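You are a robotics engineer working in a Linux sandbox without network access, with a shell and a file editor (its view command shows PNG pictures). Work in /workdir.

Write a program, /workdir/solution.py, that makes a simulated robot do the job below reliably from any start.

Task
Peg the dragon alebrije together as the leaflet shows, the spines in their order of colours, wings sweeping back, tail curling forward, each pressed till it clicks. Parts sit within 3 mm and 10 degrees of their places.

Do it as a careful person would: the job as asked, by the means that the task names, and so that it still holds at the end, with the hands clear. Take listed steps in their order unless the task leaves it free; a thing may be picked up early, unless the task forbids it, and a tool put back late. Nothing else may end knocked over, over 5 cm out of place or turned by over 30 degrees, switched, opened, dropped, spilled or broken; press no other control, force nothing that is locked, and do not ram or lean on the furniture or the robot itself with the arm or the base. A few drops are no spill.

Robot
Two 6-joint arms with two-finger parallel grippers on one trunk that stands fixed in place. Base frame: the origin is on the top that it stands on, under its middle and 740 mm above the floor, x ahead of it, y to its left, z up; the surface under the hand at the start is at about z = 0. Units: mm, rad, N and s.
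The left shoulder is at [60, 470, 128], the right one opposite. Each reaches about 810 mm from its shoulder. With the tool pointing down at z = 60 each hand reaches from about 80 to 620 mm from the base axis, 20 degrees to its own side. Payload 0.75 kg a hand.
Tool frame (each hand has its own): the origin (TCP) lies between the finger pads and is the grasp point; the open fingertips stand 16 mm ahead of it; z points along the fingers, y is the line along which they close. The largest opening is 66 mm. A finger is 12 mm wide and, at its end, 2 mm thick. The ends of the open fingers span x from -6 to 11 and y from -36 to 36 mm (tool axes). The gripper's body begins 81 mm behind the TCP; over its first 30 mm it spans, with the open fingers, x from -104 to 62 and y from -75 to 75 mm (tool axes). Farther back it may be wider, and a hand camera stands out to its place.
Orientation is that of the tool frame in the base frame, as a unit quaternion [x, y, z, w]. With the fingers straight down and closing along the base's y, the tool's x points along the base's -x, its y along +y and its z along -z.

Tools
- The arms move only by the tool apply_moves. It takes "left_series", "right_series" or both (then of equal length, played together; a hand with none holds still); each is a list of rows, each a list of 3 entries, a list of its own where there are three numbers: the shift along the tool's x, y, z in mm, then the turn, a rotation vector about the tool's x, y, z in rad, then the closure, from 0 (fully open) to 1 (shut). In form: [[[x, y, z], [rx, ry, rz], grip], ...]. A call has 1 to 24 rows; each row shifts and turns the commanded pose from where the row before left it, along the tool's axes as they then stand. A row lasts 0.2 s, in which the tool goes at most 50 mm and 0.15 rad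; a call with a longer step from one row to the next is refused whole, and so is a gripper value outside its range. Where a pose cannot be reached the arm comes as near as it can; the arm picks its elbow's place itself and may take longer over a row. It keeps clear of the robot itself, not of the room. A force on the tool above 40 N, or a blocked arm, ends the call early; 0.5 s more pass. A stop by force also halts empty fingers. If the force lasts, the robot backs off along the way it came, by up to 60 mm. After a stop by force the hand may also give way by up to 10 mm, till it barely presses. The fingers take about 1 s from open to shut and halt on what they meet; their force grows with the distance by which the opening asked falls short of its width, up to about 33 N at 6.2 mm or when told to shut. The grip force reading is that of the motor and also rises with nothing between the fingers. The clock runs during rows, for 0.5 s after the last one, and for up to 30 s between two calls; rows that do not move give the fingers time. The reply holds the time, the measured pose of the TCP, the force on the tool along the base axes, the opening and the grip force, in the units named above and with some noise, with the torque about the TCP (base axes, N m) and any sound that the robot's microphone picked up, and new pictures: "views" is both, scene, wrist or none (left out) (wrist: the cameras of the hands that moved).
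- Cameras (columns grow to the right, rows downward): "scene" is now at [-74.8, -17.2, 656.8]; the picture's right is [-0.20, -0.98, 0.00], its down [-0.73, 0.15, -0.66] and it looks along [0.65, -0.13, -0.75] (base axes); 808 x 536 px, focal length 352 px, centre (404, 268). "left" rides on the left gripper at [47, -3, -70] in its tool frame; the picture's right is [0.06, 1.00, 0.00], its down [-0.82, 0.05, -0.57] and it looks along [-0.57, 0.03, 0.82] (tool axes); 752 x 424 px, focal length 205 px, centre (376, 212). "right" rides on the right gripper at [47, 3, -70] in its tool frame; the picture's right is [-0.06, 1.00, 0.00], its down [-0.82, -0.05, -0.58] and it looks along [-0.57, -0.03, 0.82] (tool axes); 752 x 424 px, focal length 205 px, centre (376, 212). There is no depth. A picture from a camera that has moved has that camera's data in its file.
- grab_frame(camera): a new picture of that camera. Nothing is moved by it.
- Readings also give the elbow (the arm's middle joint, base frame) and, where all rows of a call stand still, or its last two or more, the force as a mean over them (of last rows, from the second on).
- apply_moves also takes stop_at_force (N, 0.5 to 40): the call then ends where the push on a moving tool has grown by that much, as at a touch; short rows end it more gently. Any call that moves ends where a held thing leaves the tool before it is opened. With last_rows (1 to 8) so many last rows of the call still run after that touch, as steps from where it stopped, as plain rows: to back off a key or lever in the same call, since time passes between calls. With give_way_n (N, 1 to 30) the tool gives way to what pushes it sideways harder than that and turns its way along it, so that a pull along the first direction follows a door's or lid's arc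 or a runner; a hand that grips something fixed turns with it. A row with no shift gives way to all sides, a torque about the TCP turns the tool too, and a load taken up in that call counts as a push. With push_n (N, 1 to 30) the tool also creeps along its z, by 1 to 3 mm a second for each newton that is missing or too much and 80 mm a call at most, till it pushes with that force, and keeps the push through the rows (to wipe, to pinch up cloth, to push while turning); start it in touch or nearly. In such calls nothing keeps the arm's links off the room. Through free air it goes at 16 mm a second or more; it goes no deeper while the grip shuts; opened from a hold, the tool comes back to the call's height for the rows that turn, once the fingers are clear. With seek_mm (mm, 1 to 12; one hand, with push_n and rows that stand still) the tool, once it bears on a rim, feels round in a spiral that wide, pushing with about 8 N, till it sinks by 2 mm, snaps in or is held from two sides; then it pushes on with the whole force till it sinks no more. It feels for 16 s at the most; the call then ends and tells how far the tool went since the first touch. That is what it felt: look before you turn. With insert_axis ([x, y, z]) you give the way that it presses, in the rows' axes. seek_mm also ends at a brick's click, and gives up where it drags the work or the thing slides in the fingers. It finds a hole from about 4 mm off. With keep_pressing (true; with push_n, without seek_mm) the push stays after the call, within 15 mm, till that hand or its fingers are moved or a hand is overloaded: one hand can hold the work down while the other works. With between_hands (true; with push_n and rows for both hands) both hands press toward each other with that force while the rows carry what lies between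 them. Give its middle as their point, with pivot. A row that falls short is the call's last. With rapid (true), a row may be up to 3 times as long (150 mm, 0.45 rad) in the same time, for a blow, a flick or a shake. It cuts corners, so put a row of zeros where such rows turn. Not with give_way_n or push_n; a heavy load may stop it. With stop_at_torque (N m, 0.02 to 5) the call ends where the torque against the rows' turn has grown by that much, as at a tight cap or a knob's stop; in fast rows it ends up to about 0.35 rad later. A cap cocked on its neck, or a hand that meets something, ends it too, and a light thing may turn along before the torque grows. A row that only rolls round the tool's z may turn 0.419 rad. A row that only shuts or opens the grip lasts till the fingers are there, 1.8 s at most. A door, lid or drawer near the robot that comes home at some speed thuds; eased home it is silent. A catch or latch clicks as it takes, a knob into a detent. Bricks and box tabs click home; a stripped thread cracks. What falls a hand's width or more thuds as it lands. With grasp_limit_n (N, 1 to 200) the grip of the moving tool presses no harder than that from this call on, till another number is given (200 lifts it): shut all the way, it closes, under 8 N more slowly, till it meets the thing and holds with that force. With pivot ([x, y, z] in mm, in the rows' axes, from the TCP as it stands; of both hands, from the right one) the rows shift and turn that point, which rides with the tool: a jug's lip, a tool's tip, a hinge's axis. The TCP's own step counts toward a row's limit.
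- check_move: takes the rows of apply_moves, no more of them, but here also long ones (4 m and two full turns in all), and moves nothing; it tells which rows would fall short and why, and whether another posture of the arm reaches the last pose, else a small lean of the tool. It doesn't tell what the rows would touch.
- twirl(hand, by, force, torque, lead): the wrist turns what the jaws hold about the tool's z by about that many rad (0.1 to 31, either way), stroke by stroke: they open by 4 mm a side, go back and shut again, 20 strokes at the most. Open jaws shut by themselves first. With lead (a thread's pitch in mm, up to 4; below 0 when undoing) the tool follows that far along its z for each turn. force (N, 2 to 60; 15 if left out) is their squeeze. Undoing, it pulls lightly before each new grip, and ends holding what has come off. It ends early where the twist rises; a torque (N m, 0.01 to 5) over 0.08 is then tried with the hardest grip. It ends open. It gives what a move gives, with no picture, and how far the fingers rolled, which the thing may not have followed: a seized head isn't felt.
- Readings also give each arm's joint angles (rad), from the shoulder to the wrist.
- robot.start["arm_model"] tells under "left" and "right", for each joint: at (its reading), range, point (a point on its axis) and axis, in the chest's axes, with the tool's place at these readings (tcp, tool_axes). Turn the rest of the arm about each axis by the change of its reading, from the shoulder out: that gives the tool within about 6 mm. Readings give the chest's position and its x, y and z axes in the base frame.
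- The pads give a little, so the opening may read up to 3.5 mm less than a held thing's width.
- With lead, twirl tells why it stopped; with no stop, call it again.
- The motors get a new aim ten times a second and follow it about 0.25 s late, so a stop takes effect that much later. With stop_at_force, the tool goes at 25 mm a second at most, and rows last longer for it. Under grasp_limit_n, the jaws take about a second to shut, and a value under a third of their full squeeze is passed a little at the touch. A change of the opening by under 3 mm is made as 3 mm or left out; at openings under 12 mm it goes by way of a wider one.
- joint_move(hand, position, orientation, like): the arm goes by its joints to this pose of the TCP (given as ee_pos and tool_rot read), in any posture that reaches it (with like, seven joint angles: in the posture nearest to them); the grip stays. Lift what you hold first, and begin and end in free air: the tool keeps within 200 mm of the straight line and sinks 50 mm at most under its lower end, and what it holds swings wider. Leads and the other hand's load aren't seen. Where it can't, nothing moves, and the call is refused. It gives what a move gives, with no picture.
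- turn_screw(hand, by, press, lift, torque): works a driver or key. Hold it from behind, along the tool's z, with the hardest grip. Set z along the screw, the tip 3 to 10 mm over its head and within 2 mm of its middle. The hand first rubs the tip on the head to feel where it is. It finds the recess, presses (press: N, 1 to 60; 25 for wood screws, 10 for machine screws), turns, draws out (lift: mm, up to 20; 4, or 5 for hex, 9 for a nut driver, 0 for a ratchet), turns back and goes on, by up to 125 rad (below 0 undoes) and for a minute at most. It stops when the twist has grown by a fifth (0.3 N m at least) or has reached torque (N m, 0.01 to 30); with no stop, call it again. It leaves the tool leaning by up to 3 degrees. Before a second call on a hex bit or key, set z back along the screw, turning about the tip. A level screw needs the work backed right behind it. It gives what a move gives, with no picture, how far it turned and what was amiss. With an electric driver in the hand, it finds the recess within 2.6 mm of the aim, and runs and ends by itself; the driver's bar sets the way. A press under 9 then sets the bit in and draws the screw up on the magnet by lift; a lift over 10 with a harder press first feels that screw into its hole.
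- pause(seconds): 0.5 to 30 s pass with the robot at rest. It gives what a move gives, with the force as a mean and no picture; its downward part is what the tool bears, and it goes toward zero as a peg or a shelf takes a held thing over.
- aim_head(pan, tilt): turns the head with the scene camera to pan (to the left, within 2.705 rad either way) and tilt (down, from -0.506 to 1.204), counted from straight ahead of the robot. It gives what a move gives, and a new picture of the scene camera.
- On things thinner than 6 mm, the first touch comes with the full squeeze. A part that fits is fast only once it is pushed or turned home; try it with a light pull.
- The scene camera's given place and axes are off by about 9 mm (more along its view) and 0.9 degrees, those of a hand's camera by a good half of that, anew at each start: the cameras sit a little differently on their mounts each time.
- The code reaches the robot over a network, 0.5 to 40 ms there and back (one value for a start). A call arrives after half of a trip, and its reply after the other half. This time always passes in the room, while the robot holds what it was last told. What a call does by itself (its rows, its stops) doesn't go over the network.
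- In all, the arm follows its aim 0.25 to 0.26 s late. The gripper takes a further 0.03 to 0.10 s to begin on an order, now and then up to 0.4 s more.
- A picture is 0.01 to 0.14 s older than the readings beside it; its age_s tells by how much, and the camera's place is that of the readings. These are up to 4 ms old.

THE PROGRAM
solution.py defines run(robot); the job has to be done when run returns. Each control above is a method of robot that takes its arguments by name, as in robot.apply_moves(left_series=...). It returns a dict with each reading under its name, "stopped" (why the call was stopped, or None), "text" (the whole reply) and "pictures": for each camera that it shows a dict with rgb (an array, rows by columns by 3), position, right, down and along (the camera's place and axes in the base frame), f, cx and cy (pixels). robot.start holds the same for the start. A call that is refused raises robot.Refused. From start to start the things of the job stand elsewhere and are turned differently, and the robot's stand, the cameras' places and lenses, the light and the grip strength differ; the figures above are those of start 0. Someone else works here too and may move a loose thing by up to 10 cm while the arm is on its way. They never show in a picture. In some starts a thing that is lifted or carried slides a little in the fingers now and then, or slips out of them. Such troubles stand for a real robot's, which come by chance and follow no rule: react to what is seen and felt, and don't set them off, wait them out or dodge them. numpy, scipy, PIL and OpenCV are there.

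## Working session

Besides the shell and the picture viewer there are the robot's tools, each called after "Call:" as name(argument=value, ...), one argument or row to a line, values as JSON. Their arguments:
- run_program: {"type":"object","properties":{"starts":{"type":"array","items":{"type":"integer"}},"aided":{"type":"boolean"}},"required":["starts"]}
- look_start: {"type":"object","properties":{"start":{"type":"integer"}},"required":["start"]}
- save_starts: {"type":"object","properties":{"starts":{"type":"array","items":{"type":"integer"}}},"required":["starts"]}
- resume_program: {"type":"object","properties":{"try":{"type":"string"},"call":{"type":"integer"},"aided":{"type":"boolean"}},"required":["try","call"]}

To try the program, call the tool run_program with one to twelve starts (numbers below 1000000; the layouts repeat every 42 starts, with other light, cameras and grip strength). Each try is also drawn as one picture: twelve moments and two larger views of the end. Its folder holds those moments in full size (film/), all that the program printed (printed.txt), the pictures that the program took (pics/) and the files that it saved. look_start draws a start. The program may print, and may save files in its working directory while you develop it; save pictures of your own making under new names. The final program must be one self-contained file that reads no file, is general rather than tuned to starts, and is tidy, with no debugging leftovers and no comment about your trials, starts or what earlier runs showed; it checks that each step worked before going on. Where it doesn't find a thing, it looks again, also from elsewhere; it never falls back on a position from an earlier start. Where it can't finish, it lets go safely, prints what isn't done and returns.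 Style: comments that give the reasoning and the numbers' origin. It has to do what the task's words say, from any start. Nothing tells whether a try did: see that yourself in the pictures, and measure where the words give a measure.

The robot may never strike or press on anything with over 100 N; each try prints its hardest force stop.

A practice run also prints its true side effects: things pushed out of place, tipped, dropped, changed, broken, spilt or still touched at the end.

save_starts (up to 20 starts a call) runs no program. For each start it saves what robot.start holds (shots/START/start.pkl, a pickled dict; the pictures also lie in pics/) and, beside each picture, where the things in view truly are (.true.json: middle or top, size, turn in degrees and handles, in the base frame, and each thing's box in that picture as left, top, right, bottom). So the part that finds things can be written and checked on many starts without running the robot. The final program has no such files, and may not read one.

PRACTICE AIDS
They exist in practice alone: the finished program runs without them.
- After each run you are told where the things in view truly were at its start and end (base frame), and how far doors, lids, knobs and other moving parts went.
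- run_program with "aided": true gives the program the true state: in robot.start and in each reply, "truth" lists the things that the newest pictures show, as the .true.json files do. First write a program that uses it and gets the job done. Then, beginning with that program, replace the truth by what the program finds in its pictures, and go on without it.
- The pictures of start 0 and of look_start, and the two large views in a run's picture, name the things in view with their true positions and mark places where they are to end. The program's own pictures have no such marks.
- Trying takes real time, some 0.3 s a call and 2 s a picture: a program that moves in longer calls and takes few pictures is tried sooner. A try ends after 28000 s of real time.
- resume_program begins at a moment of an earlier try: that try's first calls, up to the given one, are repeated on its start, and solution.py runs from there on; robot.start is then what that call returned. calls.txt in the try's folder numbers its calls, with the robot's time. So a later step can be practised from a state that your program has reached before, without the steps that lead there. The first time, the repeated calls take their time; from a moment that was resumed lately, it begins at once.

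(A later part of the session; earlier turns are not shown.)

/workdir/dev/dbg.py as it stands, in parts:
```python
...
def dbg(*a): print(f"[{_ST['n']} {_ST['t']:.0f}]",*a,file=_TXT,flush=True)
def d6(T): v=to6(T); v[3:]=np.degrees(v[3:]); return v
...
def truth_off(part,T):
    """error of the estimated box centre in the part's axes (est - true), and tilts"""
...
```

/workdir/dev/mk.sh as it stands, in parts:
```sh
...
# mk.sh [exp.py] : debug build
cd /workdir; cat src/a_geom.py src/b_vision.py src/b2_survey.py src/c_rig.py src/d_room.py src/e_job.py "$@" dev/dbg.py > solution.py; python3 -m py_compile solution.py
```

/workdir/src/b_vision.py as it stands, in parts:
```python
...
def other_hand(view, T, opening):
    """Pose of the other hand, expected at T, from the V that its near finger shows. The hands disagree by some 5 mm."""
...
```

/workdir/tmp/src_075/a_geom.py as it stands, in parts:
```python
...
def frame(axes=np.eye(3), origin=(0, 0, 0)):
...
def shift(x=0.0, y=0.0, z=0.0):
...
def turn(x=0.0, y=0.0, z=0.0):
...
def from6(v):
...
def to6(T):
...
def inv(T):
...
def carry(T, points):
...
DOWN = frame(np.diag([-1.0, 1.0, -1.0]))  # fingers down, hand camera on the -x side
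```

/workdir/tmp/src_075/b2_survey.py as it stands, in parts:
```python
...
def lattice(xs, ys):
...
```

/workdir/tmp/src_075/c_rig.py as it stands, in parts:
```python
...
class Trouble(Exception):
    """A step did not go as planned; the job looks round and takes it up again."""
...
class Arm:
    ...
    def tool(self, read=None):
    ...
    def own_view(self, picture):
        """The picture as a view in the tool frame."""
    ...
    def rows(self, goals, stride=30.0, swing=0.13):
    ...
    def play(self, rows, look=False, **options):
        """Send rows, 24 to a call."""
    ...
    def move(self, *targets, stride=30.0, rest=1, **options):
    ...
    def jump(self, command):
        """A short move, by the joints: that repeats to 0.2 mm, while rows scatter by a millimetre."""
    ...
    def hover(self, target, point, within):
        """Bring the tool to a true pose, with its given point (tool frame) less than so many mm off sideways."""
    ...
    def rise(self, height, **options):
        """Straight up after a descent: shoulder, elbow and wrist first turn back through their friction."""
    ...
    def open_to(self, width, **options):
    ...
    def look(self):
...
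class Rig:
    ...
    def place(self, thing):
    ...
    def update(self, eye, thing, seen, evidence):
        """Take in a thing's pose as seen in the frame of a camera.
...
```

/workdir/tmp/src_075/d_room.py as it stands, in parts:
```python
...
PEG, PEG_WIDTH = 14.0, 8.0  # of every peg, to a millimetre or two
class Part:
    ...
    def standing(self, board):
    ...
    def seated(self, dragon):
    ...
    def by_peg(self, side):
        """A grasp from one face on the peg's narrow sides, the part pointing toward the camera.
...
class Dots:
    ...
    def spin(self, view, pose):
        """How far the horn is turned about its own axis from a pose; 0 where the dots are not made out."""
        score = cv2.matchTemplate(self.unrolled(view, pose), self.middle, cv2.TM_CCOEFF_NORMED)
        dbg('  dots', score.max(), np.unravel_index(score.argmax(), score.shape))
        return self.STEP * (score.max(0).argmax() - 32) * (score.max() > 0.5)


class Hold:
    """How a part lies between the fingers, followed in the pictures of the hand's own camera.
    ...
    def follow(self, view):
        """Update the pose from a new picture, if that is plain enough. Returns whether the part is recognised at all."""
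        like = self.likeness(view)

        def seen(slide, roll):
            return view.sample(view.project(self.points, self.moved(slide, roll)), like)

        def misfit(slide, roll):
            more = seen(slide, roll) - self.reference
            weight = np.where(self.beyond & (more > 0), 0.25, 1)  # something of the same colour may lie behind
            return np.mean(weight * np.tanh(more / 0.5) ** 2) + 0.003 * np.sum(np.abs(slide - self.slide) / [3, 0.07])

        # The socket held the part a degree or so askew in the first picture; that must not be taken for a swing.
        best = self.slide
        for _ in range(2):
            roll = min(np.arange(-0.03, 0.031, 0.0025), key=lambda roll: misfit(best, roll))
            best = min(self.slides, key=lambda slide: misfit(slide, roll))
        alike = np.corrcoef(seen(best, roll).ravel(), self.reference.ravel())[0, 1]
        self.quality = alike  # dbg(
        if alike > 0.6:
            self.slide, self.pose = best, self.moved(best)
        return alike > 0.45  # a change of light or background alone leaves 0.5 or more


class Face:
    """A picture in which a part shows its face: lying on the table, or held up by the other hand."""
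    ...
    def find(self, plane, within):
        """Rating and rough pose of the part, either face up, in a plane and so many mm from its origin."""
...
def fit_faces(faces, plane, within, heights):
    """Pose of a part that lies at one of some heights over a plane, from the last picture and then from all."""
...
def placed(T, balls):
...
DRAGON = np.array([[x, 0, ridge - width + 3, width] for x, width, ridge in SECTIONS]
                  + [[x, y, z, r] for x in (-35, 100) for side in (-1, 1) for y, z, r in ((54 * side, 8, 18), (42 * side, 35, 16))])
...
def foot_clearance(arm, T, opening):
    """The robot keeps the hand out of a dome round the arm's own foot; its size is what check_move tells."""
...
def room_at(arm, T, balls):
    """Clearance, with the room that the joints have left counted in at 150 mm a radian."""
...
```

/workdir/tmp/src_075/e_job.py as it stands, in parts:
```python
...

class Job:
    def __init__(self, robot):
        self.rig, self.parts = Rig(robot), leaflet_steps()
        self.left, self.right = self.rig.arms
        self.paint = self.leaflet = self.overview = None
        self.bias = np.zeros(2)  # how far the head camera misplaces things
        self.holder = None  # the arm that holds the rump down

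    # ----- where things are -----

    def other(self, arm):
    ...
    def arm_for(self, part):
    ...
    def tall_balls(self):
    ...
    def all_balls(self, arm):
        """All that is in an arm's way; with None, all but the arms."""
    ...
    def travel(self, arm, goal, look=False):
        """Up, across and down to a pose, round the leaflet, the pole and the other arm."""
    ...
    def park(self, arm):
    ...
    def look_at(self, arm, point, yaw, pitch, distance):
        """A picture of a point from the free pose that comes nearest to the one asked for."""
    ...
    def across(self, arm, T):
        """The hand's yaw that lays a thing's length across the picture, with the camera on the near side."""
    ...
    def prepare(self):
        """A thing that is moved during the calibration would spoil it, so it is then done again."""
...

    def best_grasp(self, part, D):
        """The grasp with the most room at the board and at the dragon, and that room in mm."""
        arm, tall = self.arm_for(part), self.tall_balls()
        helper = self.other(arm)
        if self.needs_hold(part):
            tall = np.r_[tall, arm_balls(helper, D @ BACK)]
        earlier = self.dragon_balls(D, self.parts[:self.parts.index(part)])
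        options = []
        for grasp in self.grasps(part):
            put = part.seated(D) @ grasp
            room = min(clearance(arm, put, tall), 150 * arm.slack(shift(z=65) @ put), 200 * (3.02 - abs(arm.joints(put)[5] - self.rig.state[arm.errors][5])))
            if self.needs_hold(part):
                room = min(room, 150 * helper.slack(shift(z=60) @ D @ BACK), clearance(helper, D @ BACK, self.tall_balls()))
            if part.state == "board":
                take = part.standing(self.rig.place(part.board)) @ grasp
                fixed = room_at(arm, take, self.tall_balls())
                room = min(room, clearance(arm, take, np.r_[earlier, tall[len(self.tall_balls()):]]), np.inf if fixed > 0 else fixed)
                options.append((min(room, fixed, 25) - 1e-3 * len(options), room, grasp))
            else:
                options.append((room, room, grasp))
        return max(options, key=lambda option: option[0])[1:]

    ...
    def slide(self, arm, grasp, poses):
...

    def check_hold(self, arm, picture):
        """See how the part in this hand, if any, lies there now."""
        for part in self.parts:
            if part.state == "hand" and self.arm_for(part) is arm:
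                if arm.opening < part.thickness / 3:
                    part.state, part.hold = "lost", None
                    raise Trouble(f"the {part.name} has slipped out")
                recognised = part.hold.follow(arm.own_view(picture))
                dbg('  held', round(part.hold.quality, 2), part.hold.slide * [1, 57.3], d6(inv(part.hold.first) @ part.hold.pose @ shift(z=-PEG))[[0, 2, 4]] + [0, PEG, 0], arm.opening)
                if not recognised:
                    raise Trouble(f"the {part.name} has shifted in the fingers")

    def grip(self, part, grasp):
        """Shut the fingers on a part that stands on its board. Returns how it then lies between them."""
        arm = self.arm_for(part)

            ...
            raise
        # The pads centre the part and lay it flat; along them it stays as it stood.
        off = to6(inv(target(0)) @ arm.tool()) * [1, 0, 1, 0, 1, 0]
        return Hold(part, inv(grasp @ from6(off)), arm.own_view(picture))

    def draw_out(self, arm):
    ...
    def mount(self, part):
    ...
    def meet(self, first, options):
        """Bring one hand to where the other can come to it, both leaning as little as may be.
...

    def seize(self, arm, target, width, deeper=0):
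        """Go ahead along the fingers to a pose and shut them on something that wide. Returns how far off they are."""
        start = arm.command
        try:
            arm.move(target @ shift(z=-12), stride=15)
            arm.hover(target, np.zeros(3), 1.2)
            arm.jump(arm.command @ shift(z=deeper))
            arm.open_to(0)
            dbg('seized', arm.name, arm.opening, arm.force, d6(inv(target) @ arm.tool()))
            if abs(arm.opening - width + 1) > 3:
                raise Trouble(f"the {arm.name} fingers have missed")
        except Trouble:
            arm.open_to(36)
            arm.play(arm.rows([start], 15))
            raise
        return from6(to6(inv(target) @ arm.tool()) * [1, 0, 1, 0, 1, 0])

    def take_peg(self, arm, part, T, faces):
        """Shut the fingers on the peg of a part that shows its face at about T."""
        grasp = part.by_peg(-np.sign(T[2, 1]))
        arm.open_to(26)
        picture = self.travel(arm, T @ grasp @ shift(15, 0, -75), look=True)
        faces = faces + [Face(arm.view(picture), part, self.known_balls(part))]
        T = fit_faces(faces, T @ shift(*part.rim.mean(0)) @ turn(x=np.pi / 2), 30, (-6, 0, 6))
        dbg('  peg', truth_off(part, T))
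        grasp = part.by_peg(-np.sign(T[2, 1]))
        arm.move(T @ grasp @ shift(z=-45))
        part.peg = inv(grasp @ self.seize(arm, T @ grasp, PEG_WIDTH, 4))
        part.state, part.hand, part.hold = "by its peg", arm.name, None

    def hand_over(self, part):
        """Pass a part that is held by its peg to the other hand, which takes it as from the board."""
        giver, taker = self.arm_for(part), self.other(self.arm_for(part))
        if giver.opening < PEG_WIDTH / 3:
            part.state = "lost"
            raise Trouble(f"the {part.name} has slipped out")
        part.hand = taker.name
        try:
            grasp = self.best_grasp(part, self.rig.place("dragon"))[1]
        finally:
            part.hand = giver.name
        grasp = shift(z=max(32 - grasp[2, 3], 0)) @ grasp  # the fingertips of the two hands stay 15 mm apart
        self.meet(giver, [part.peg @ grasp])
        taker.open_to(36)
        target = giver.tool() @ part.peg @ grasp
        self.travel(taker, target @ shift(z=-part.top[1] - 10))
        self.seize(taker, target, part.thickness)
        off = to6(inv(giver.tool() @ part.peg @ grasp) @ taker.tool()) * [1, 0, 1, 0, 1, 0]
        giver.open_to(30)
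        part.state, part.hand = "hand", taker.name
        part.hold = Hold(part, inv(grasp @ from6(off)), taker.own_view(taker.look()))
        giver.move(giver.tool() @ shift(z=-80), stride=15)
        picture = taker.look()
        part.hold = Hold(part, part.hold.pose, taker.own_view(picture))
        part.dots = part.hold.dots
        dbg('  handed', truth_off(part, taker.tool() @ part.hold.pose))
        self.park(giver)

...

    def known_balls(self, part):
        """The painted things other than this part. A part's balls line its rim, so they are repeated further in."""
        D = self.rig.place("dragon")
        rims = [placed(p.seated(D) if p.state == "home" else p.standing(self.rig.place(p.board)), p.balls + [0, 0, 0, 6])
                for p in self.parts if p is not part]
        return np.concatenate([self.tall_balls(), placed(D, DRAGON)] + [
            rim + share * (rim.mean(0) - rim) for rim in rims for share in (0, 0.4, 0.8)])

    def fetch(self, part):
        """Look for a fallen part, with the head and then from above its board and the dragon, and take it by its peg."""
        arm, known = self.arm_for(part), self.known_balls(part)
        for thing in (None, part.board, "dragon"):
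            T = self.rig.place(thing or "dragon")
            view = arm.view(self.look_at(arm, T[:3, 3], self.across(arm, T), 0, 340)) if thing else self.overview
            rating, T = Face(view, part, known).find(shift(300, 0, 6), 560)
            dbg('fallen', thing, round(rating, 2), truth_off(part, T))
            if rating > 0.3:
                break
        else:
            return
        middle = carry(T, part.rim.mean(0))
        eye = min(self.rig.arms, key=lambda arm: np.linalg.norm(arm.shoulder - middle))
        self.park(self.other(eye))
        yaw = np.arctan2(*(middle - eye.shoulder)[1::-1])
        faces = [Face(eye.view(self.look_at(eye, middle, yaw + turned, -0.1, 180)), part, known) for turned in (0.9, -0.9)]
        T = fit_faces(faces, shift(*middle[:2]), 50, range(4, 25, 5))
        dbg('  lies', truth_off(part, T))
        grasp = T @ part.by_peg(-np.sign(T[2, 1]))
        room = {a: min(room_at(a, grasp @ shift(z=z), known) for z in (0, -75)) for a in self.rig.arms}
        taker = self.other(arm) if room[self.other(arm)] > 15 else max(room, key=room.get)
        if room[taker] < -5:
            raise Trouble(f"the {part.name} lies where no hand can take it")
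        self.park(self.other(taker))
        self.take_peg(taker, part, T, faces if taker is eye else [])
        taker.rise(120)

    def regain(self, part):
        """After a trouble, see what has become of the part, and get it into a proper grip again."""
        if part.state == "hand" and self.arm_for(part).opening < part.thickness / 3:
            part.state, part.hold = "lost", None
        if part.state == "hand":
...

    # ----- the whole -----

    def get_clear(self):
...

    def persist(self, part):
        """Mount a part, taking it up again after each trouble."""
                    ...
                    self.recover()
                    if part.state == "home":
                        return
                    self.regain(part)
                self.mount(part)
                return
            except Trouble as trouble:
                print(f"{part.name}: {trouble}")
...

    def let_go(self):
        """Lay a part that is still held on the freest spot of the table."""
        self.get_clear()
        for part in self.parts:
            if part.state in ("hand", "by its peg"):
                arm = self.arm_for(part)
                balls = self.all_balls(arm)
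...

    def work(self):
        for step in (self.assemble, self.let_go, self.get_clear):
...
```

```bash
cd /workdir; python3 - <<'E'
s=open('src/e_job.py').read()
a=s.index("    def take_peg(");b=s.index("    def known_balls(")
s=s[:a]+'''    def take_peg(self, arm, part, T, faces):
        """Shut the fingers on the peg of a part that shows its face at about T."""
        arm.open_to(34)
        picture = self.travel(arm, T @ part.by_peg(-np.sign(T[2, 1])) @ shift(15, 0, -75), look=True)
        faces = faces + [Face(arm.view(picture), part, self.known_balls(part))]
        T = fit_faces(faces, T @ shift(*part.rim.mean(0)) @ turn(x=np.pi / 2), 30, (-6, 0, 6))
        dbg('  peg', truth_off(part, T))
        grasp = part.by_peg(-np.sign(T[2, 1]))
        arm.move(T @ grasp @ shift(z=-45))
        self.seize(arm, T @ grasp, PEG_WIDTH, 4)  # 4 mm further, so that the tips surely are down on the table
        part.state, part.hand, part.hold, part.peg = "by its peg", arm.name, None, gripped(T, grasp, arm.tool())

    def hand_over(self, part):
        """Pass a part that is held by its peg to the other hand, which takes it as from the board."""
        giver, taker = self.arm_for(part), self.other(self.arm_for(part))
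        grasp = self.best_grasp(part, self.rig.place("dragon"), taker)[1]
        grasp = shift(z=max(30 - grasp[2, 3], 0)) @ grasp  # the fingertips of the two hands stay 15 mm apart
        self.meet(giver, [part.peg @ grasp])
        taker.open_to(44)
        target = giver.tool() @ part.peg @ grasp
        self.travel(taker, target @ shift(z=-part.top[1] - 10))
        self.seize(taker, target, part.thickness)
        view = giver.view(giver.look())
        pose = gripped(giver.tool() @ part.peg, grasp, other_hand(view, taker.tool(), taker.opening))
        giver.open_to(34)
        part.state, part.hand, part.hold = "hand", taker.name, Hold(part, pose, taker.own_view(taker.look()))
        part.dots = part.hold.dots
        giver.move(giver.tool() @ shift(z=-80), stride=15)
        dbg('  handed', truth_off(part, taker.tool() @ part.hold.pose), d6(grasp @ pose))

    def relieve(self, part):
        """The other hand looks at the face of a part that has shifted in the fingers, and takes it by its peg."""
        arm, helper = self.arm_for(part), self.other(self.arm_for(part))
        # The plane between the pads is looked at from either side, with the camera about 200 mm off.
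        planes = [shift(z=35) @ frame([[0, side, 0], [0, 0, side], [1, 0, 0]]) for side in (-1, 1)]
        eye = self.meet(arm, [plane @ shift(z=135) @ DOWN for plane in planes])
        face = Face(helper.view(self.travel(helper, arm.tool() @ eye, look=True)), part, self.known_balls(part))
        pose = inv(arm.tool()) @ fit_faces([face], arm.tool() @ eye @ DOWN @ shift(z=-135), 70, (0,))
        dbg('  examined', truth_off(part, arm.tool() @ pose), d6(inv(part.hold.pose) @ pose))
        self.meet(arm, [pose @ part.by_peg(np.sign(pose[:3, 1] @ eye[:3, 2]))])
        self.take_peg(helper, part, arm.tool() @ pose, [])
        arm.open_to(36)
        arm.move(arm.tool() @ shift(z=-100), stride=15)

    def lay_down(self, part):
        """Let go of a held part on the freest spot of the table."""
        self.get_clear()
        arm = self.arm_for(part)
        balls = self.all_balls(arm)
        spots = [shift(x, arm.side * y, 22) @ DOWN for x, y in lattice(range(200, 501, 30), range(100, 471, 30))]
        spot = max(spots, key=lambda T: min(room_at(arm, T, balls), foot_clearance(arm, T, 66)))
        self.travel(arm, shift(z=110) @ spot)
        try:
            arm.move(spot, stride=8, stop_at_force=6)
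        except Trouble:  # it has touched down
            pass
        part.state, part.hold = "lost", None
        arm.open_to(40)
        arm.rise(120)

'''+s[b:]
a=s.index("    def known_balls(");b=s.index("    # ----- the whole -----")
s=s[:a]+'''    def known_balls(self, part):
        """The painted things whose places are known. A part's balls line its rim, so they are repeated further in."""
        D = self.rig.place("dragon")
        rims = [placed(p.standing(self.rig.place(p.board)) if p.state == "board" else p.seated(D), p.balls + [0, 0, 0, 6])
                for p in self.parts if p.state in ("board", "slot", "home")]
        return np.concatenate([self.tall_balls(), placed(D, DRAGON)] + [
            rim + share * (rim.mean(0) - rim) for rim in rims for share in (0, 0.4, 0.8)])

    def find_fallen(self, part):
        """Look with the head, then from above the board and the dragon. Returns the pose, the hand that saw it and its pictures."""
        arm, known = self.arm_for(part), self.known_balls(part)
        for thing in (None, part.board, "dragon"):
            T = self.rig.place(thing or "dragon")
            self.park(self.other(arm))
            view = arm.view(self.look_at(arm, T[:3, 3], self.across(arm, T), 0, 340)) if thing else self.overview
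            rating, T = Face(view, part, known).find(shift(300, 0, 6), 560)
            dbg('fallen', thing, round(rating, 2), truth_off(part, T))
            if rating < 0.25:
                continue
            middle = carry(T, part.rim.mean(0))
            eye = min(self.rig.arms, key=lambda arm: np.linalg.norm(arm.shoulder - middle))
            self.park(self.other(eye))
            yaw = np.arctan2(*(middle - eye.shoulder)[1::-1])
            try:
                views = [eye.view(self.look_at(eye, middle, yaw + turned, -0.1, 180)) for turned in (0.9, -0.9)]
                faces = [Face(view, part, known) for view in views]
                return fit_faces(faces, shift(*middle[:2]), 50, range(4, 25, 5)), eye, faces
            except Trouble as trouble:
                print(trouble)
        return None

    def fetch(self, part, T, eye, faces):
        """Take a fallen part by its peg, if possible with the hand that is not to mount it."""
        dbg('  lies', truth_off(part, T))
        grasp, known = T @ part.by_peg(-np.sign(T[2, 1])), self.known_balls(part)
        room = {arm: min(foot_clearance(arm, grasp, 34), *(room_at(arm, grasp @ shift(z=z), known) for z in (0, -75)))
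                for arm in self.rig.arms}
        dbg('  room', room.values())
        taker = max(room, key=lambda arm: min(room[arm], 15) + (arm is not self.arm_for(part)))
        if room[taker] < -5:
            raise Trouble(f"the {part.name} lies where no hand can take it")
        self.park(self.other(taker))
        self.take_peg(taker, part, T, faces if taker is eye else [])
        taker.rise(120)

    def regain(self, part, afresh):
        """After a trouble, see what has become of the part, and get it into a proper grip again."""
        self.check_grip(part)
        arm = self.arm_for(part)
        if part.state == "hand" and (afresh or not part.hold.follow(arm.own_view(arm.look()))):
            try:
                self.relieve(part)
            except Trouble as trouble:
                print(trouble)
                dbg('TROUBLE', trouble)
                self.lay_down(part)
        if part.state in ("board", "slot", "lost"):
            found = self.find_fallen(part)
            if found:
                part.state = "lost"
                self.fetch(part, *found)
            elif part.state == "lost":  # it may have slid back into its socket; the next grip will tell
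                part.state, part.hand = "board", part.board.split()[0]
        if part.state == "by its peg":
            self.hand_over(part)

'''+s[b:]
s=s.replace('''                    if part.state == "home":
                        return
                    self.regain(part)
                self.mount(part)
                return
''','''                    self.regain(part, afresh=attempt == 3)  # a fresh grip shows anew how the part lies
                if part.state != "home":
                    self.mount(part)
                return
''')
a=s.index("    def let_go(self):");b=s.index("    def work(self):")
s=s[:a]+'''    def let_go(self):
        for part in self.parts:
            if part.state in ("hand", "by its peg"):
                self.lay_down(part)

'''+s[b:]
a=s.index("    def seize(");b=s.index("    def take_peg(")
s=s[:a]+'''    def seize(self, arm, target, width, deeper=0):
        """Go ahead along the fingers to a pose and shut them on something that wide."""
        start, opening = arm.command, arm.opening
        try:
            arm.move(target @ shift(z=-12), stride=15)
            arm.hover(target, np.zeros(3), 1.2)
            arm.jump(arm.command @ shift(z=deeper))
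            arm.open_to(0)
            dbg('seized', arm.name, arm.opening, arm.force, d6(inv(target) @ arm.tool()))
            if abs(arm.opening - width + 1) > 3:
                raise Trouble(f"the {arm.name} fingers have missed")
        except Trouble:
            arm.open_to(opening)
            arm.play(arm.rows([start], 15))
            raise

'''+s[b:]
s=s.replace('''    def check_hold(self, arm, picture):
        """See how the part in this hand, if any, lies there now."""
        for part in self.parts:
            if part.state == "hand" and self.arm_for(part) is arm:
                if arm.opening < part.thickness / 3:
                    part.state, part.hold = "lost", None
                    raise Trouble(f"the {part.name} has slipped out")
''','''    def check_grip(self, part):
        """Fingers that have shut on nothing have lost their part."""
        if part.state in ("hand", "by its peg") and self.arm_for(part).opening < 2.5:
            part.state, part.hold = "lost", None

    def check_hold(self, arm, picture):
        """See how the part in this hand, if any, lies there now."""
        for part in self.parts:
            if part.state == "hand" and self.arm_for(part) is arm:
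                self.check_grip(part)
                if part.state == "lost":
                    raise Trouble(f"the {part.name} has slipped out")
''')
s=s.replace('''        # The pads centre the part and lay it flat; along them it stays as it stood.
        off = to6(inv(target(0)) @ arm.tool()) * [1, 0, 1, 0, 1, 0]
        return Hold(part, inv(grasp @ from6(off)), arm.own_view(picture))
''','''        return Hold(part, gripped(part.standing(self.rig.place(part.board)), grasp, arm.tool()), arm.own_view(picture))
''')
s=s.replace('''    def best_grasp(self, part, D):
        """The grasp with the most room at the board and at the dragon, and that room in mm."""
        arm, tall = self.arm_for(part), self.tall_balls()
''','''    def best_grasp(self, part, D, arm=None):
        """The most room (mm) that a grasp has at the board and at the dragon, and that grasp."""
        arm, tall = arm or self.arm_for(part), self.tall_balls()
''')
s=s.replace('''class Job:
''','''def gripped(T, grasp, tool):
    """Pose in the tool frame of a part at T on which the fingers have shut, near the meant grasp.

    The pads centre the part and lay it flat; along them it stays as it was.
    """
    return inv(grasp @ from6(to6(inv(T @ grasp) @ tool) * [1, 0, 1, 0, 1, 0]))


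class Job:
''',1)
open('src/e_job.py','w').write(s)
s=open('src/d_room.py').read()
s=s.replace('''"""Update the pose from a new picture, if that is plain enough. Returns whether the part is recognised at all."""''','''"""Update the pose from a new picture, if that is plain enough. Returns whether the grip is still of use."""''')
s=s.replace('''        return alike > 0.45  # a change of light or background alone leaves 0.5 or more
''','''        # A change of light or background alone leaves 0.5 or more. To undo a swing of over 12 degrees,
        # the hand would have to lean into the parts that are already mounted.
        return alike > 0.35 and (self.round or self.slide[1] < 0.21)
''')
s=s.replace("(score.max() > 0.5)","(score.max() > 0.45)")
open('src/d_room.py','w').write(s)
E
grep -h "dots" runs/0{52,56,67,68}_*/dbg.txt | sed -E 's/.*dots //;s/np.int64//g' | awk '{printf "%.2f %s%s; ", $1,$2,$3}' | tr ';' '\n' | sort -n | head -14 | tr '\n' ';'
```

```text
 ; 0.49 ((27),(54)); 0.72 ((21),(46)); 0.72 ((24),(5)); 0.76 ((26),(41)); 0.78 ((22),(29)); 0.78 ((26),(48)); 0.78 ((30),(28)); 0.80 ((28),(24)); 0.81 ((22),(45)); 0.83 ((20),(13)); 0.85 ((25),(17)); 0.86 ((24),(22)); 0.87 ((21),(29));
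```

```bash
cd /workdir; cat > dev/x4.py <<'E'
FAULTS={}
def _assemble(self):
    rng=np.random.default_rng(int(abs(self.rig.robot.start['left_ee_pos'][0]*10+self.rig.robot.start['right_ee_pos'][1]*1000)))
    def drop(): return ('drop',0,0) if rng.random()<0.6 else ('drop',float(round(rng.uniform(0.2,0.6),2)),220)
    def swing(): return ('swing',int(rng.integers(15,45)),int(rng.integers(3,12)))
    FAULTS.update({int(rng.integers(0,7)):drop(),int(rng.integers(7,11)):drop(),11:drop() if rng.random()<0.5 else swing(),int(rng.integers(12,14)):drop() if rng.random()<0.6 else swing()})
    self.prepare()
    for k,part in enumerate(self.parts):
        self.persist(part)
        if k in FAULTS: print('FAULT',k,FAULTS[k],part.state)
        if part.state!='home':
            try: self.let_go();self.get_clear()
            except Trouble: pass
            part.state='gone'
Job.assemble=_assemble
E
sed -i 's/    def persist(self, part):/    def persist(self, part):/' src/e_job.py; bash dev/mk.sh dev/x4.py dev/inj.py; cp -r src tmp/src_078
```

```text
(no output)
```

Call:
run_program(
  starts=[1011,1012,1013,1014],
  aided=true,
)

```text
start 1011: the program ran to its end; ended at 1581 s after 817 calls; force stops 4, the hardest at 52 N; side effects: none; picture: runs/078_start1011/film.png
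truly, at the start (base frame, mm): dragon body middle [241.0, -11.0, 62.0], turned -166.0 degrees; red spine middle [277.0, 299.0, 28.0], turned -76.0 degrees; orange spine middle [225.0, 260.0, 31.0], turned -76.0 degrees; yellow spine middle [301.0, 202.0, 34.0], turned -76.0 degrees; green spine middle [249.0, 163.0, 35.0], turned -76.0 degrees; blue spine middle [212.0, 308.0, 34.0], turned -76.0 degrees; purple spine middle [289.0, 250.0, 31.0], turned -76.0 degrees; pink spine middle [237.0, 211.0, 28.0], turned -76.0 degrees; white horn middle [209.0, -376.0, 34.0], turned -59.0 degrees; yellow ear middle [158.0, -291.0, 39.0], turned -59.0 degrees; orange wing middle [208.0, -298.0, 56.0], turned -59.0 degrees; white horn middle [235.0, -419.0, 34.0], turned -59.0 degrees; yellow ear middle [183.0, -334.0, 39.0], turned -59.0 degrees; orange wing middle [243.0, -277.0, 56.0], turned -59.0 degrees; green tail middle [287.0, -379.0, 63.0], turned -59.0 degrees; spine drying board middle [260.0, 243.0, 9.0], turned -76.0 degrees
truly, at the end (base frame, mm): dragon body middle [267.0, -70.0, 62.0], turned 173.0 degrees; red spine middle [304.0, -74.0, 96.0], turned 173.0 degrees; orange spine middle [279.0, -72.0, 101.0], turned 174.0 degrees; yellow spine middle [269.0, 190.0, 28.0], turned -6.0 degrees; green spine middle [231.0, -66.0, 105.0], turned 173.0 degrees; blue spine middle [206.0, -63.0, 103.0], turned 173.0 degrees; purple spine middle [182.0, -60.0, 99.0], turned 172.0 degrees; pink spine middle [158.0, -58.0, 94.0], turned 172.0 degrees; white horn middle [308.0, -151.0, 6.0], turned -76.0 degrees; yellow ear middle [349.0, -100.0, 145.0], turned 173.0 degrees; orange wing middle [254.0, -39.0, 125.0], turned 173.0 degrees; white horn middle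 [389.0, -71.0, 137.0], turned 173.0 degrees; yellow ear middle [354.0, -60.0, 145.0], turned 174.0 degrees; orange wing middle [350.0, -446.0, 47.0], turned 116.0 degrees; green tail middle [466.0, -500.0, 6.0], turned 116.0 degrees; wing drying board middle [230.0, -331.0, 9.0], turned -59.0 degrees
yellow spine: the yellow spine has slipped out
yellow spine: the yellow spine lies where no hand can take it
yellow spine: the yellow spine lies where no hand can take it
yellow spine: the yellow spine lies where no hand can take it
yellow spine: the yellow spine lies where no hand can take it
yellow spine: the yellow spine lies where no hand can take it
FAULT 2 ('drop', 0, 0) lost
horn: the horn has slipped out
the right arm fell short
the horn is not made out
horn: the horn lies where no hand can take it
the right arm fell short
the horn is not made out
horn: the horn lies where no hand can take it
the right arm fell short
the horn is not made out
horn: the horn lies where no hand can take it
the right arm fell short
the horn is not made out
horn: the horn lies where no hand can take it
the right arm fell short
the horn is not made out
horn: the horn lies where no hand can take it
FAULT 7 ('drop', 0.37, 220) lost
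tail: the tail has shifted in the fingers
something is in the left hand's way
tail: the tail is not between the fingers
tail: the right arm was stopped (stopped (right hand): the force on the tool passed its limit at 43 N (the readings are from after the stop); the commanded pose is now the measured one)
tail: the right arm was stopped (stopped (right hand): the force on the tool passed its limit at 52 N (the readings are from after the stop); the commanded pose is now the measured one)
tail: the right arm was stopped (stopped (right hand): the force on the tool passed its limit at 49 N (the readings are from after the stop); the commanded pose is now the measured one)
tail: the right arm was stopped (stopped (right hand): the force on the tool passed its limit at 49 N (the readings are from after the stop); the commanded pose is now the measured one)
FAULT 11 ('swing', 33, 7) lost
wing: the wing has slipped out
the wing is not made out
wing: the wing is not between the fingers
the wing is not made out
wing: the wing is not between the fingers
the wing is not made out
wing: the wing is not between the fingers
the wing is not made out
wing: the wing is not between the fingers
the wing is not made out
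wing: the wing is not between the fingers
FAULT 12 ('drop', 0, 0) board
Not done: yellow spine, horn, tail, wing

start 1012: the program ran to its end; ended at 1458 s after 881 calls; force stops 0; side effects: none; picture: runs/078_start1012/film.png
truly, at the start (base frame, mm): dragon body middle [240.0, 33.0, 62.0], turned 144.0 degrees; red spine middle [294.0, 367.0, 28.0], turned -119.0 degrees; orange spine middle [229.0, 374.0, 31.0], turned -119.0 degrees; yellow spine middle [245.0, 279.0, 34.0], turned -119.0 degrees; green spine middle [181.0, 286.0, 35.0], turned -119.0 degrees; blue spine middle [253.0, 418.0, 34.0], turned -119.0 degrees; purple spine middle [269.0, 323.0, 31.0], turned -119.0 degrees; pink spine middle [205.0, 330.0, 28.0], turned -119.0 degrees; white horn middle [246.0, -330.0, 34.0], turned -105.0 degrees; yellow ear middle [272.0, -233.0, 39.0], turned -105.0 degrees; orange wing middle [302.0, -275.0, 56.0], turned -105.0 degrees; white horn middle [233.0, -378.0, 34.0], turned -105.0 degrees; yellow ear middle [259.0, -282.0, 39.0], turned -105.0 degrees; orange wing middle [341.0, -285.0, 56.0], turned -105.0 degrees; green tail middle [298.0, -388.0, 63.0], turned -105.0 degrees; leaflet middle [543.0, 118.0, 133.0], turned -96.0 degrees
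truly, at the end (base frame, mm): dragon body middle [299.0, -64.0, 62.0], turned 152.0 degrees; red spine middle [332.0, -81.0, 96.0], turned 152.0 degrees; orange spine middle [311.0, -70.0, 101.0], turned 152.0 degrees; yellow spine middle [289.0, -58.0, 104.0], turned 152.0 degrees; green spine middle [267.0, -47.0, 105.0], turned 152.0 degrees; blue spine middle [246.0, -35.0, 103.0], turned 152.0 degrees; purple spine middle [224.0, -24.0, 99.0], turned 152.0 degrees; pink spine middle [117.0, 329.0, 10.0], turned -6.0 degrees; white horn middle [400.0, -132.0, 137.0], turned 154.0 degrees; yellow ear middle [310.0, -150.0, 11.0], turned 78.0 degrees; orange wing middle [302.0, -266.0, 56.0], turned -105.0 degrees; white horn middle [413.0, -109.0, 137.0], turned 153.0 degrees; yellow ear middle [384.0, -86.0, 145.0], turned 152.0 degrees; orange wing middle [527.0, -463.0, 26.0], turned 0.0 degrees; green tail middle [521.0, -435.0, 6.0], turned -68.0 degrees; spine drying board middle [245.0, 337.0, 9.0], turned -119.0 degrees
pink spine: the pink spine has slipped out
the pink spine is not made out
pink spine: the pink spine is not between the fingers
the pink spine is not made out
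the pink spine is not made out
pink spine: the pink spine is not between the fingers
the pink spine is not made out
the pink spine is not made out
pink spine: the pink spine is not between the fingers
the pink spine is not made out
the pink spine is not made out
pink spine: the pink spine is not between the fingers
the pink spine is not made out
the pink spine is not made out
pink spine: the pink spine is not between the fingers
FAULT 6 ('drop', 0, 0) board
ear: the ear has slipped out
ear: the ear lies where no hand can take it
ear: the ear lies where no hand can take it
ear: the ear lies where no hand can take it
ear: the ear lies where no hand can take it
ear: the ear lies where no hand can take it
FAULT 10 ('drop', 0.27, 220) lost
tail: the tail has shifted in the fingers
the tail is not made out
tail: something is in the right hand's way
tail: something is in the right hand's way
tail: something is in the right hand's way
tail: something is in the right hand's way
tail: something is in the right hand's way
FAULT 11 ('swing', 29, 10) lost
wing: the wing did not find its slot
the wing is not made out
ow the part lies
    ~~~~~~~~~~~^^^^^^^^^^^^^^^^^^^^^^^^^^^
  File "solution.py", line 2082, in regain
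    found = self.find_fallen(part)
  File "solution.py", line 2050, in find_fallen
    faces = [Face(view, part, known) for view in views]
             ~~~~^^^^^^^^^^^^^^^^^^^
  File "solution.py", line 1046, in __init__
    cues = Cues(view)
  File "solution.py", line 484, in __init__
    top = view.sample(uv[view.holds(uv)])
  File "solution.py", line 95, in sample
    flat = np.asarray(uv, np.float32).reshape(-1, uv.shape[-2], 2)
ValueError: cannot reshape array of size 0 into shape (0,2)

start 1013: the program ran to its end; ended at 1446 s after 762 calls; force stops 0; side effects: none; picture: runs/078_start1013/film.png
truly, at the start (base frame, mm): dragon body middle [291.0, -23.0, 62.0], turned 79.0 degrees; red spine middle [270.0, 381.0, 28.0], turned -105.0 degrees; orange spine middle [206.0, 372.0, 31.0], turned -105.0 degrees; yellow spine middle [245.0, 284.0, 34.0], turned -105.0 degrees; green spine middle [181.0, 275.0, 35.0], turned -105.0 degrees; blue spine middle [219.0, 420.0, 34.0], turned -105.0 degrees; purple spine middle [258.0, 333.0, 31.0], turned -105.0 degrees; pink spine middle [194.0, 323.0, 28.0], turned -105.0 degrees; white horn middle [224.0, -388.0, 34.0], turned -67.0 degrees; yellow ear middle [186.0, -296.0, 39.0], turned -67.0 degrees; orange wing middle [235.0, -311.0, 56.0], turned -67.0 degrees; white horn middle [244.0, -435.0, 34.0], turned -67.0 degrees; yellow ear middle [205.0, -342.0, 39.0], turned -67.0 degrees; orange wing middle [272.0, -295.0, 56.0], turned -67.0 degrees; green tail middle [301.0, -402.0, 63.0], turned -67.0 degrees; wing drying board middle [247.0, -352.0, 9.0], turned -67.0 degrees
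truly, at the end (base frame, mm): dragon body middle [279.0, -94.0, 62.0], turned 126.0 degrees; red spine middle [301.0, -125.0, 96.0], turned 126.0 degrees; orange spine middle [286.0, -105.0, 101.0], turned 126.0 degrees; yellow spine middle [272.0, -85.0, 104.0], turned 125.0 degrees; green spine middle [258.0, -65.0, 105.0], turned 126.0 degrees; blue spine middle [243.0, -45.0, 103.0], turned 126.0 degrees; purple spine middle [229.0, -25.0, 99.0], turned 126.0 degrees; pink spine middle [292.0, 236.0, 4.0], turned -170.0 degrees; white horn middle [339.0, -201.0, 137.0], turned 124.0 degrees; yellow ear middle [313.0, -175.0, 145.0], turned 126.0 degrees; orange wing middle [293.0, -64.0, 125.0], turned 126.0 degrees; white horn middle [361.0, -185.0, 137.0], turned 128.0 degrees; yellow ear middle [300.0, -189.0, 4.0], turned -83.0 degrees; orange wing middle [375.0, -467.0, 47.0], turned 133.0 degrees; green tail middle [330.0, -254.0, 6.0], turned -123.0 degrees; wing drying board middle [248.0, -350.0, 9.0], turned -67.0 degrees
pink spine: the pink spine has slipped out
pink spine: the pink spine lies where no hand can take it
pink spine: the pink spine lies where no hand can take it
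pink spine: the pink spine lies where no hand can take it
pink spine: the pink spine lies where no hand can take it
pink spine: the pink spine lies where no hand can take it
FAULT 6 ('drop', 0.36, 220) lost
ear: the ear has slipped out
ear: the ear lies where no hand can take it
ear: the ear lies where no hand can take it
ear: the ear lies where no hand can take it
ear: the ear lies where no hand can take it
ear: the ear lies where no hand can take it
FAULT 9 ('drop', 0.41, 220) lost
tail: the tail has slipped out
tail: the tail lies where no hand can take it
tail: the tail lies where no hand can take it
tail: the tail lies where no hand can take it
tail: the tail lies where no hand can take it
tail: the tail lies where no hand can take it
FAULT 11 ('drop', 0.46, 220) lost
wing: the wing has slipped out
the wing is not made out
the wing is not made out
wing: the wing is not between the fingers
the wing is not made out
wing: the wing is not between the fingers
the wing is not made out
wing: the wing is not between the fingers
the wing is not made out
wing: the wing is not between the fingers
the wing is not made out
wing: the wing is not between the fingers
FAULT 12 ('drop', 0, 0) board
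Not done: pink spine, ear, tail, wing

start 1014: the program ran to its end; ended at 1322 s after 732 calls; force stops 0; side effects: none; picture: runs/078_start1014/film.png
truly, at the start (base frame, mm): dragon body middle [296.0, 48.0, 62.0], turned 103.0 degrees; red spine middle [341.0, 402.0, 28.0], turned -87.0 degrees; orange spine middle [283.0, 374.0, 31.0], turned -87.0 degrees; yellow spine middle [347.0, 302.0, 34.0], turned -87.0 degrees; green spine middle [288.0, 274.0, 35.0], turned -87.0 degrees; blue spine middle [280.0, 424.0, 34.0], turned -87.0 degrees; purple spine middle [344.0, 352.0, 31.0], turned -87.0 degrees; pink spine middle [285.0, 324.0, 28.0], turned -87.0 degrees; white horn middle [147.0, -324.0, 34.0], turned -55.0 degrees; yellow ear middle [91.0, -242.0, 39.0], turned -55.0 degrees; orange wing middle [142.0, -246.0, 56.0], turned -55.0 degrees; white horn middle [176.0, -365.0, 34.0], turned -55.0 degrees; yellow ear middle [119.0, -283.0, 39.0], turned -55.0 degrees; orange wing middle [175.0, -223.0, 56.0], turned -55.0 degrees; green tail middle [225.0, -322.0, 63.0], turned -55.0 degrees; spine drying board middle [314.0, 351.0, 9.0], turned -87.0 degrees
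truly, at the end (base frame, mm): dragon body middle [316.0, -104.0, 62.0], turned 126.0 degrees; red spine middle [338.0, -134.0, 96.0], turned 126.0 degrees; orange spine middle [324.0, -114.0, 101.0], turned 126.0 degrees; yellow spine middle [309.0, -95.0, 104.0], turned 126.0 degrees; green spine middle [294.0, -75.0, 105.0], turned 126.0 degrees; blue spine middle [276.0, 229.0, 4.0], turned -62.0 degrees; purple spine middle [265.0, -35.0, 99.0], turned 126.0 degrees; pink spine middle [251.0, -16.0, 94.0], turned 126.0 degrees; white horn middle [377.0, -210.0, 137.0], turned 130.0 degrees; yellow ear middle [351.0, -184.0, 145.0], turned 126.0 degrees; orange wing middle [329.0, -73.0, 125.0], turned 126.0 degrees; white horn middle [399.0, -193.0, 137.0], turned 128.0 degrees; yellow ear middle [228.0, -183.0, 4.0], turned 157.0 degrees; orange wing middle [283.0, -108.0, 125.0], turned 126.0 degrees; green tail middle [358.0, -267.0, 6.0], turned -63.0 degrees; spine drying board middle [319.0, 350.0, 9.0], turned -87.0 degrees
blue spine: the blue spine has slipped out
blue spine: the blue spine lies where no hand can take it
blue spine: the blue spine lies where no hand can take it
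blue spine: the blue spine lies where no hand can take it
blue spine: the blue spine lies where no hand can take it
blue spine: the blue spine lies where no hand can take it
FAULT 4 ('drop', 0.59, 220) lost
ear: the ear has slipped out
the ear is not made out
ear: the ear is not between the fingers
the ear is not made out
ear: the ear is not between the fingers
ear: the ear lies where no hand can take it
ear: the ear lies where no hand can take it
the ear is not made out
ear: the ear is not between the fingers
FAULT 9 ('drop', 0.47, 220) board
tail: the tail has slipped out
tail: the tail lies where no hand can take it
tail: the tail lies where no hand can take it
tail: the tail lies where no hand can take it
tail: the tail lies where no hand can take it
tail: the tail lies where no hand can take it
FAULT 11 ('drop', 0.28, 220) lost
wing: the wing has shifted in the fingers
FAULT 12 ('swing', 44, 4) home
Not done: blue spine, ear, tail
```

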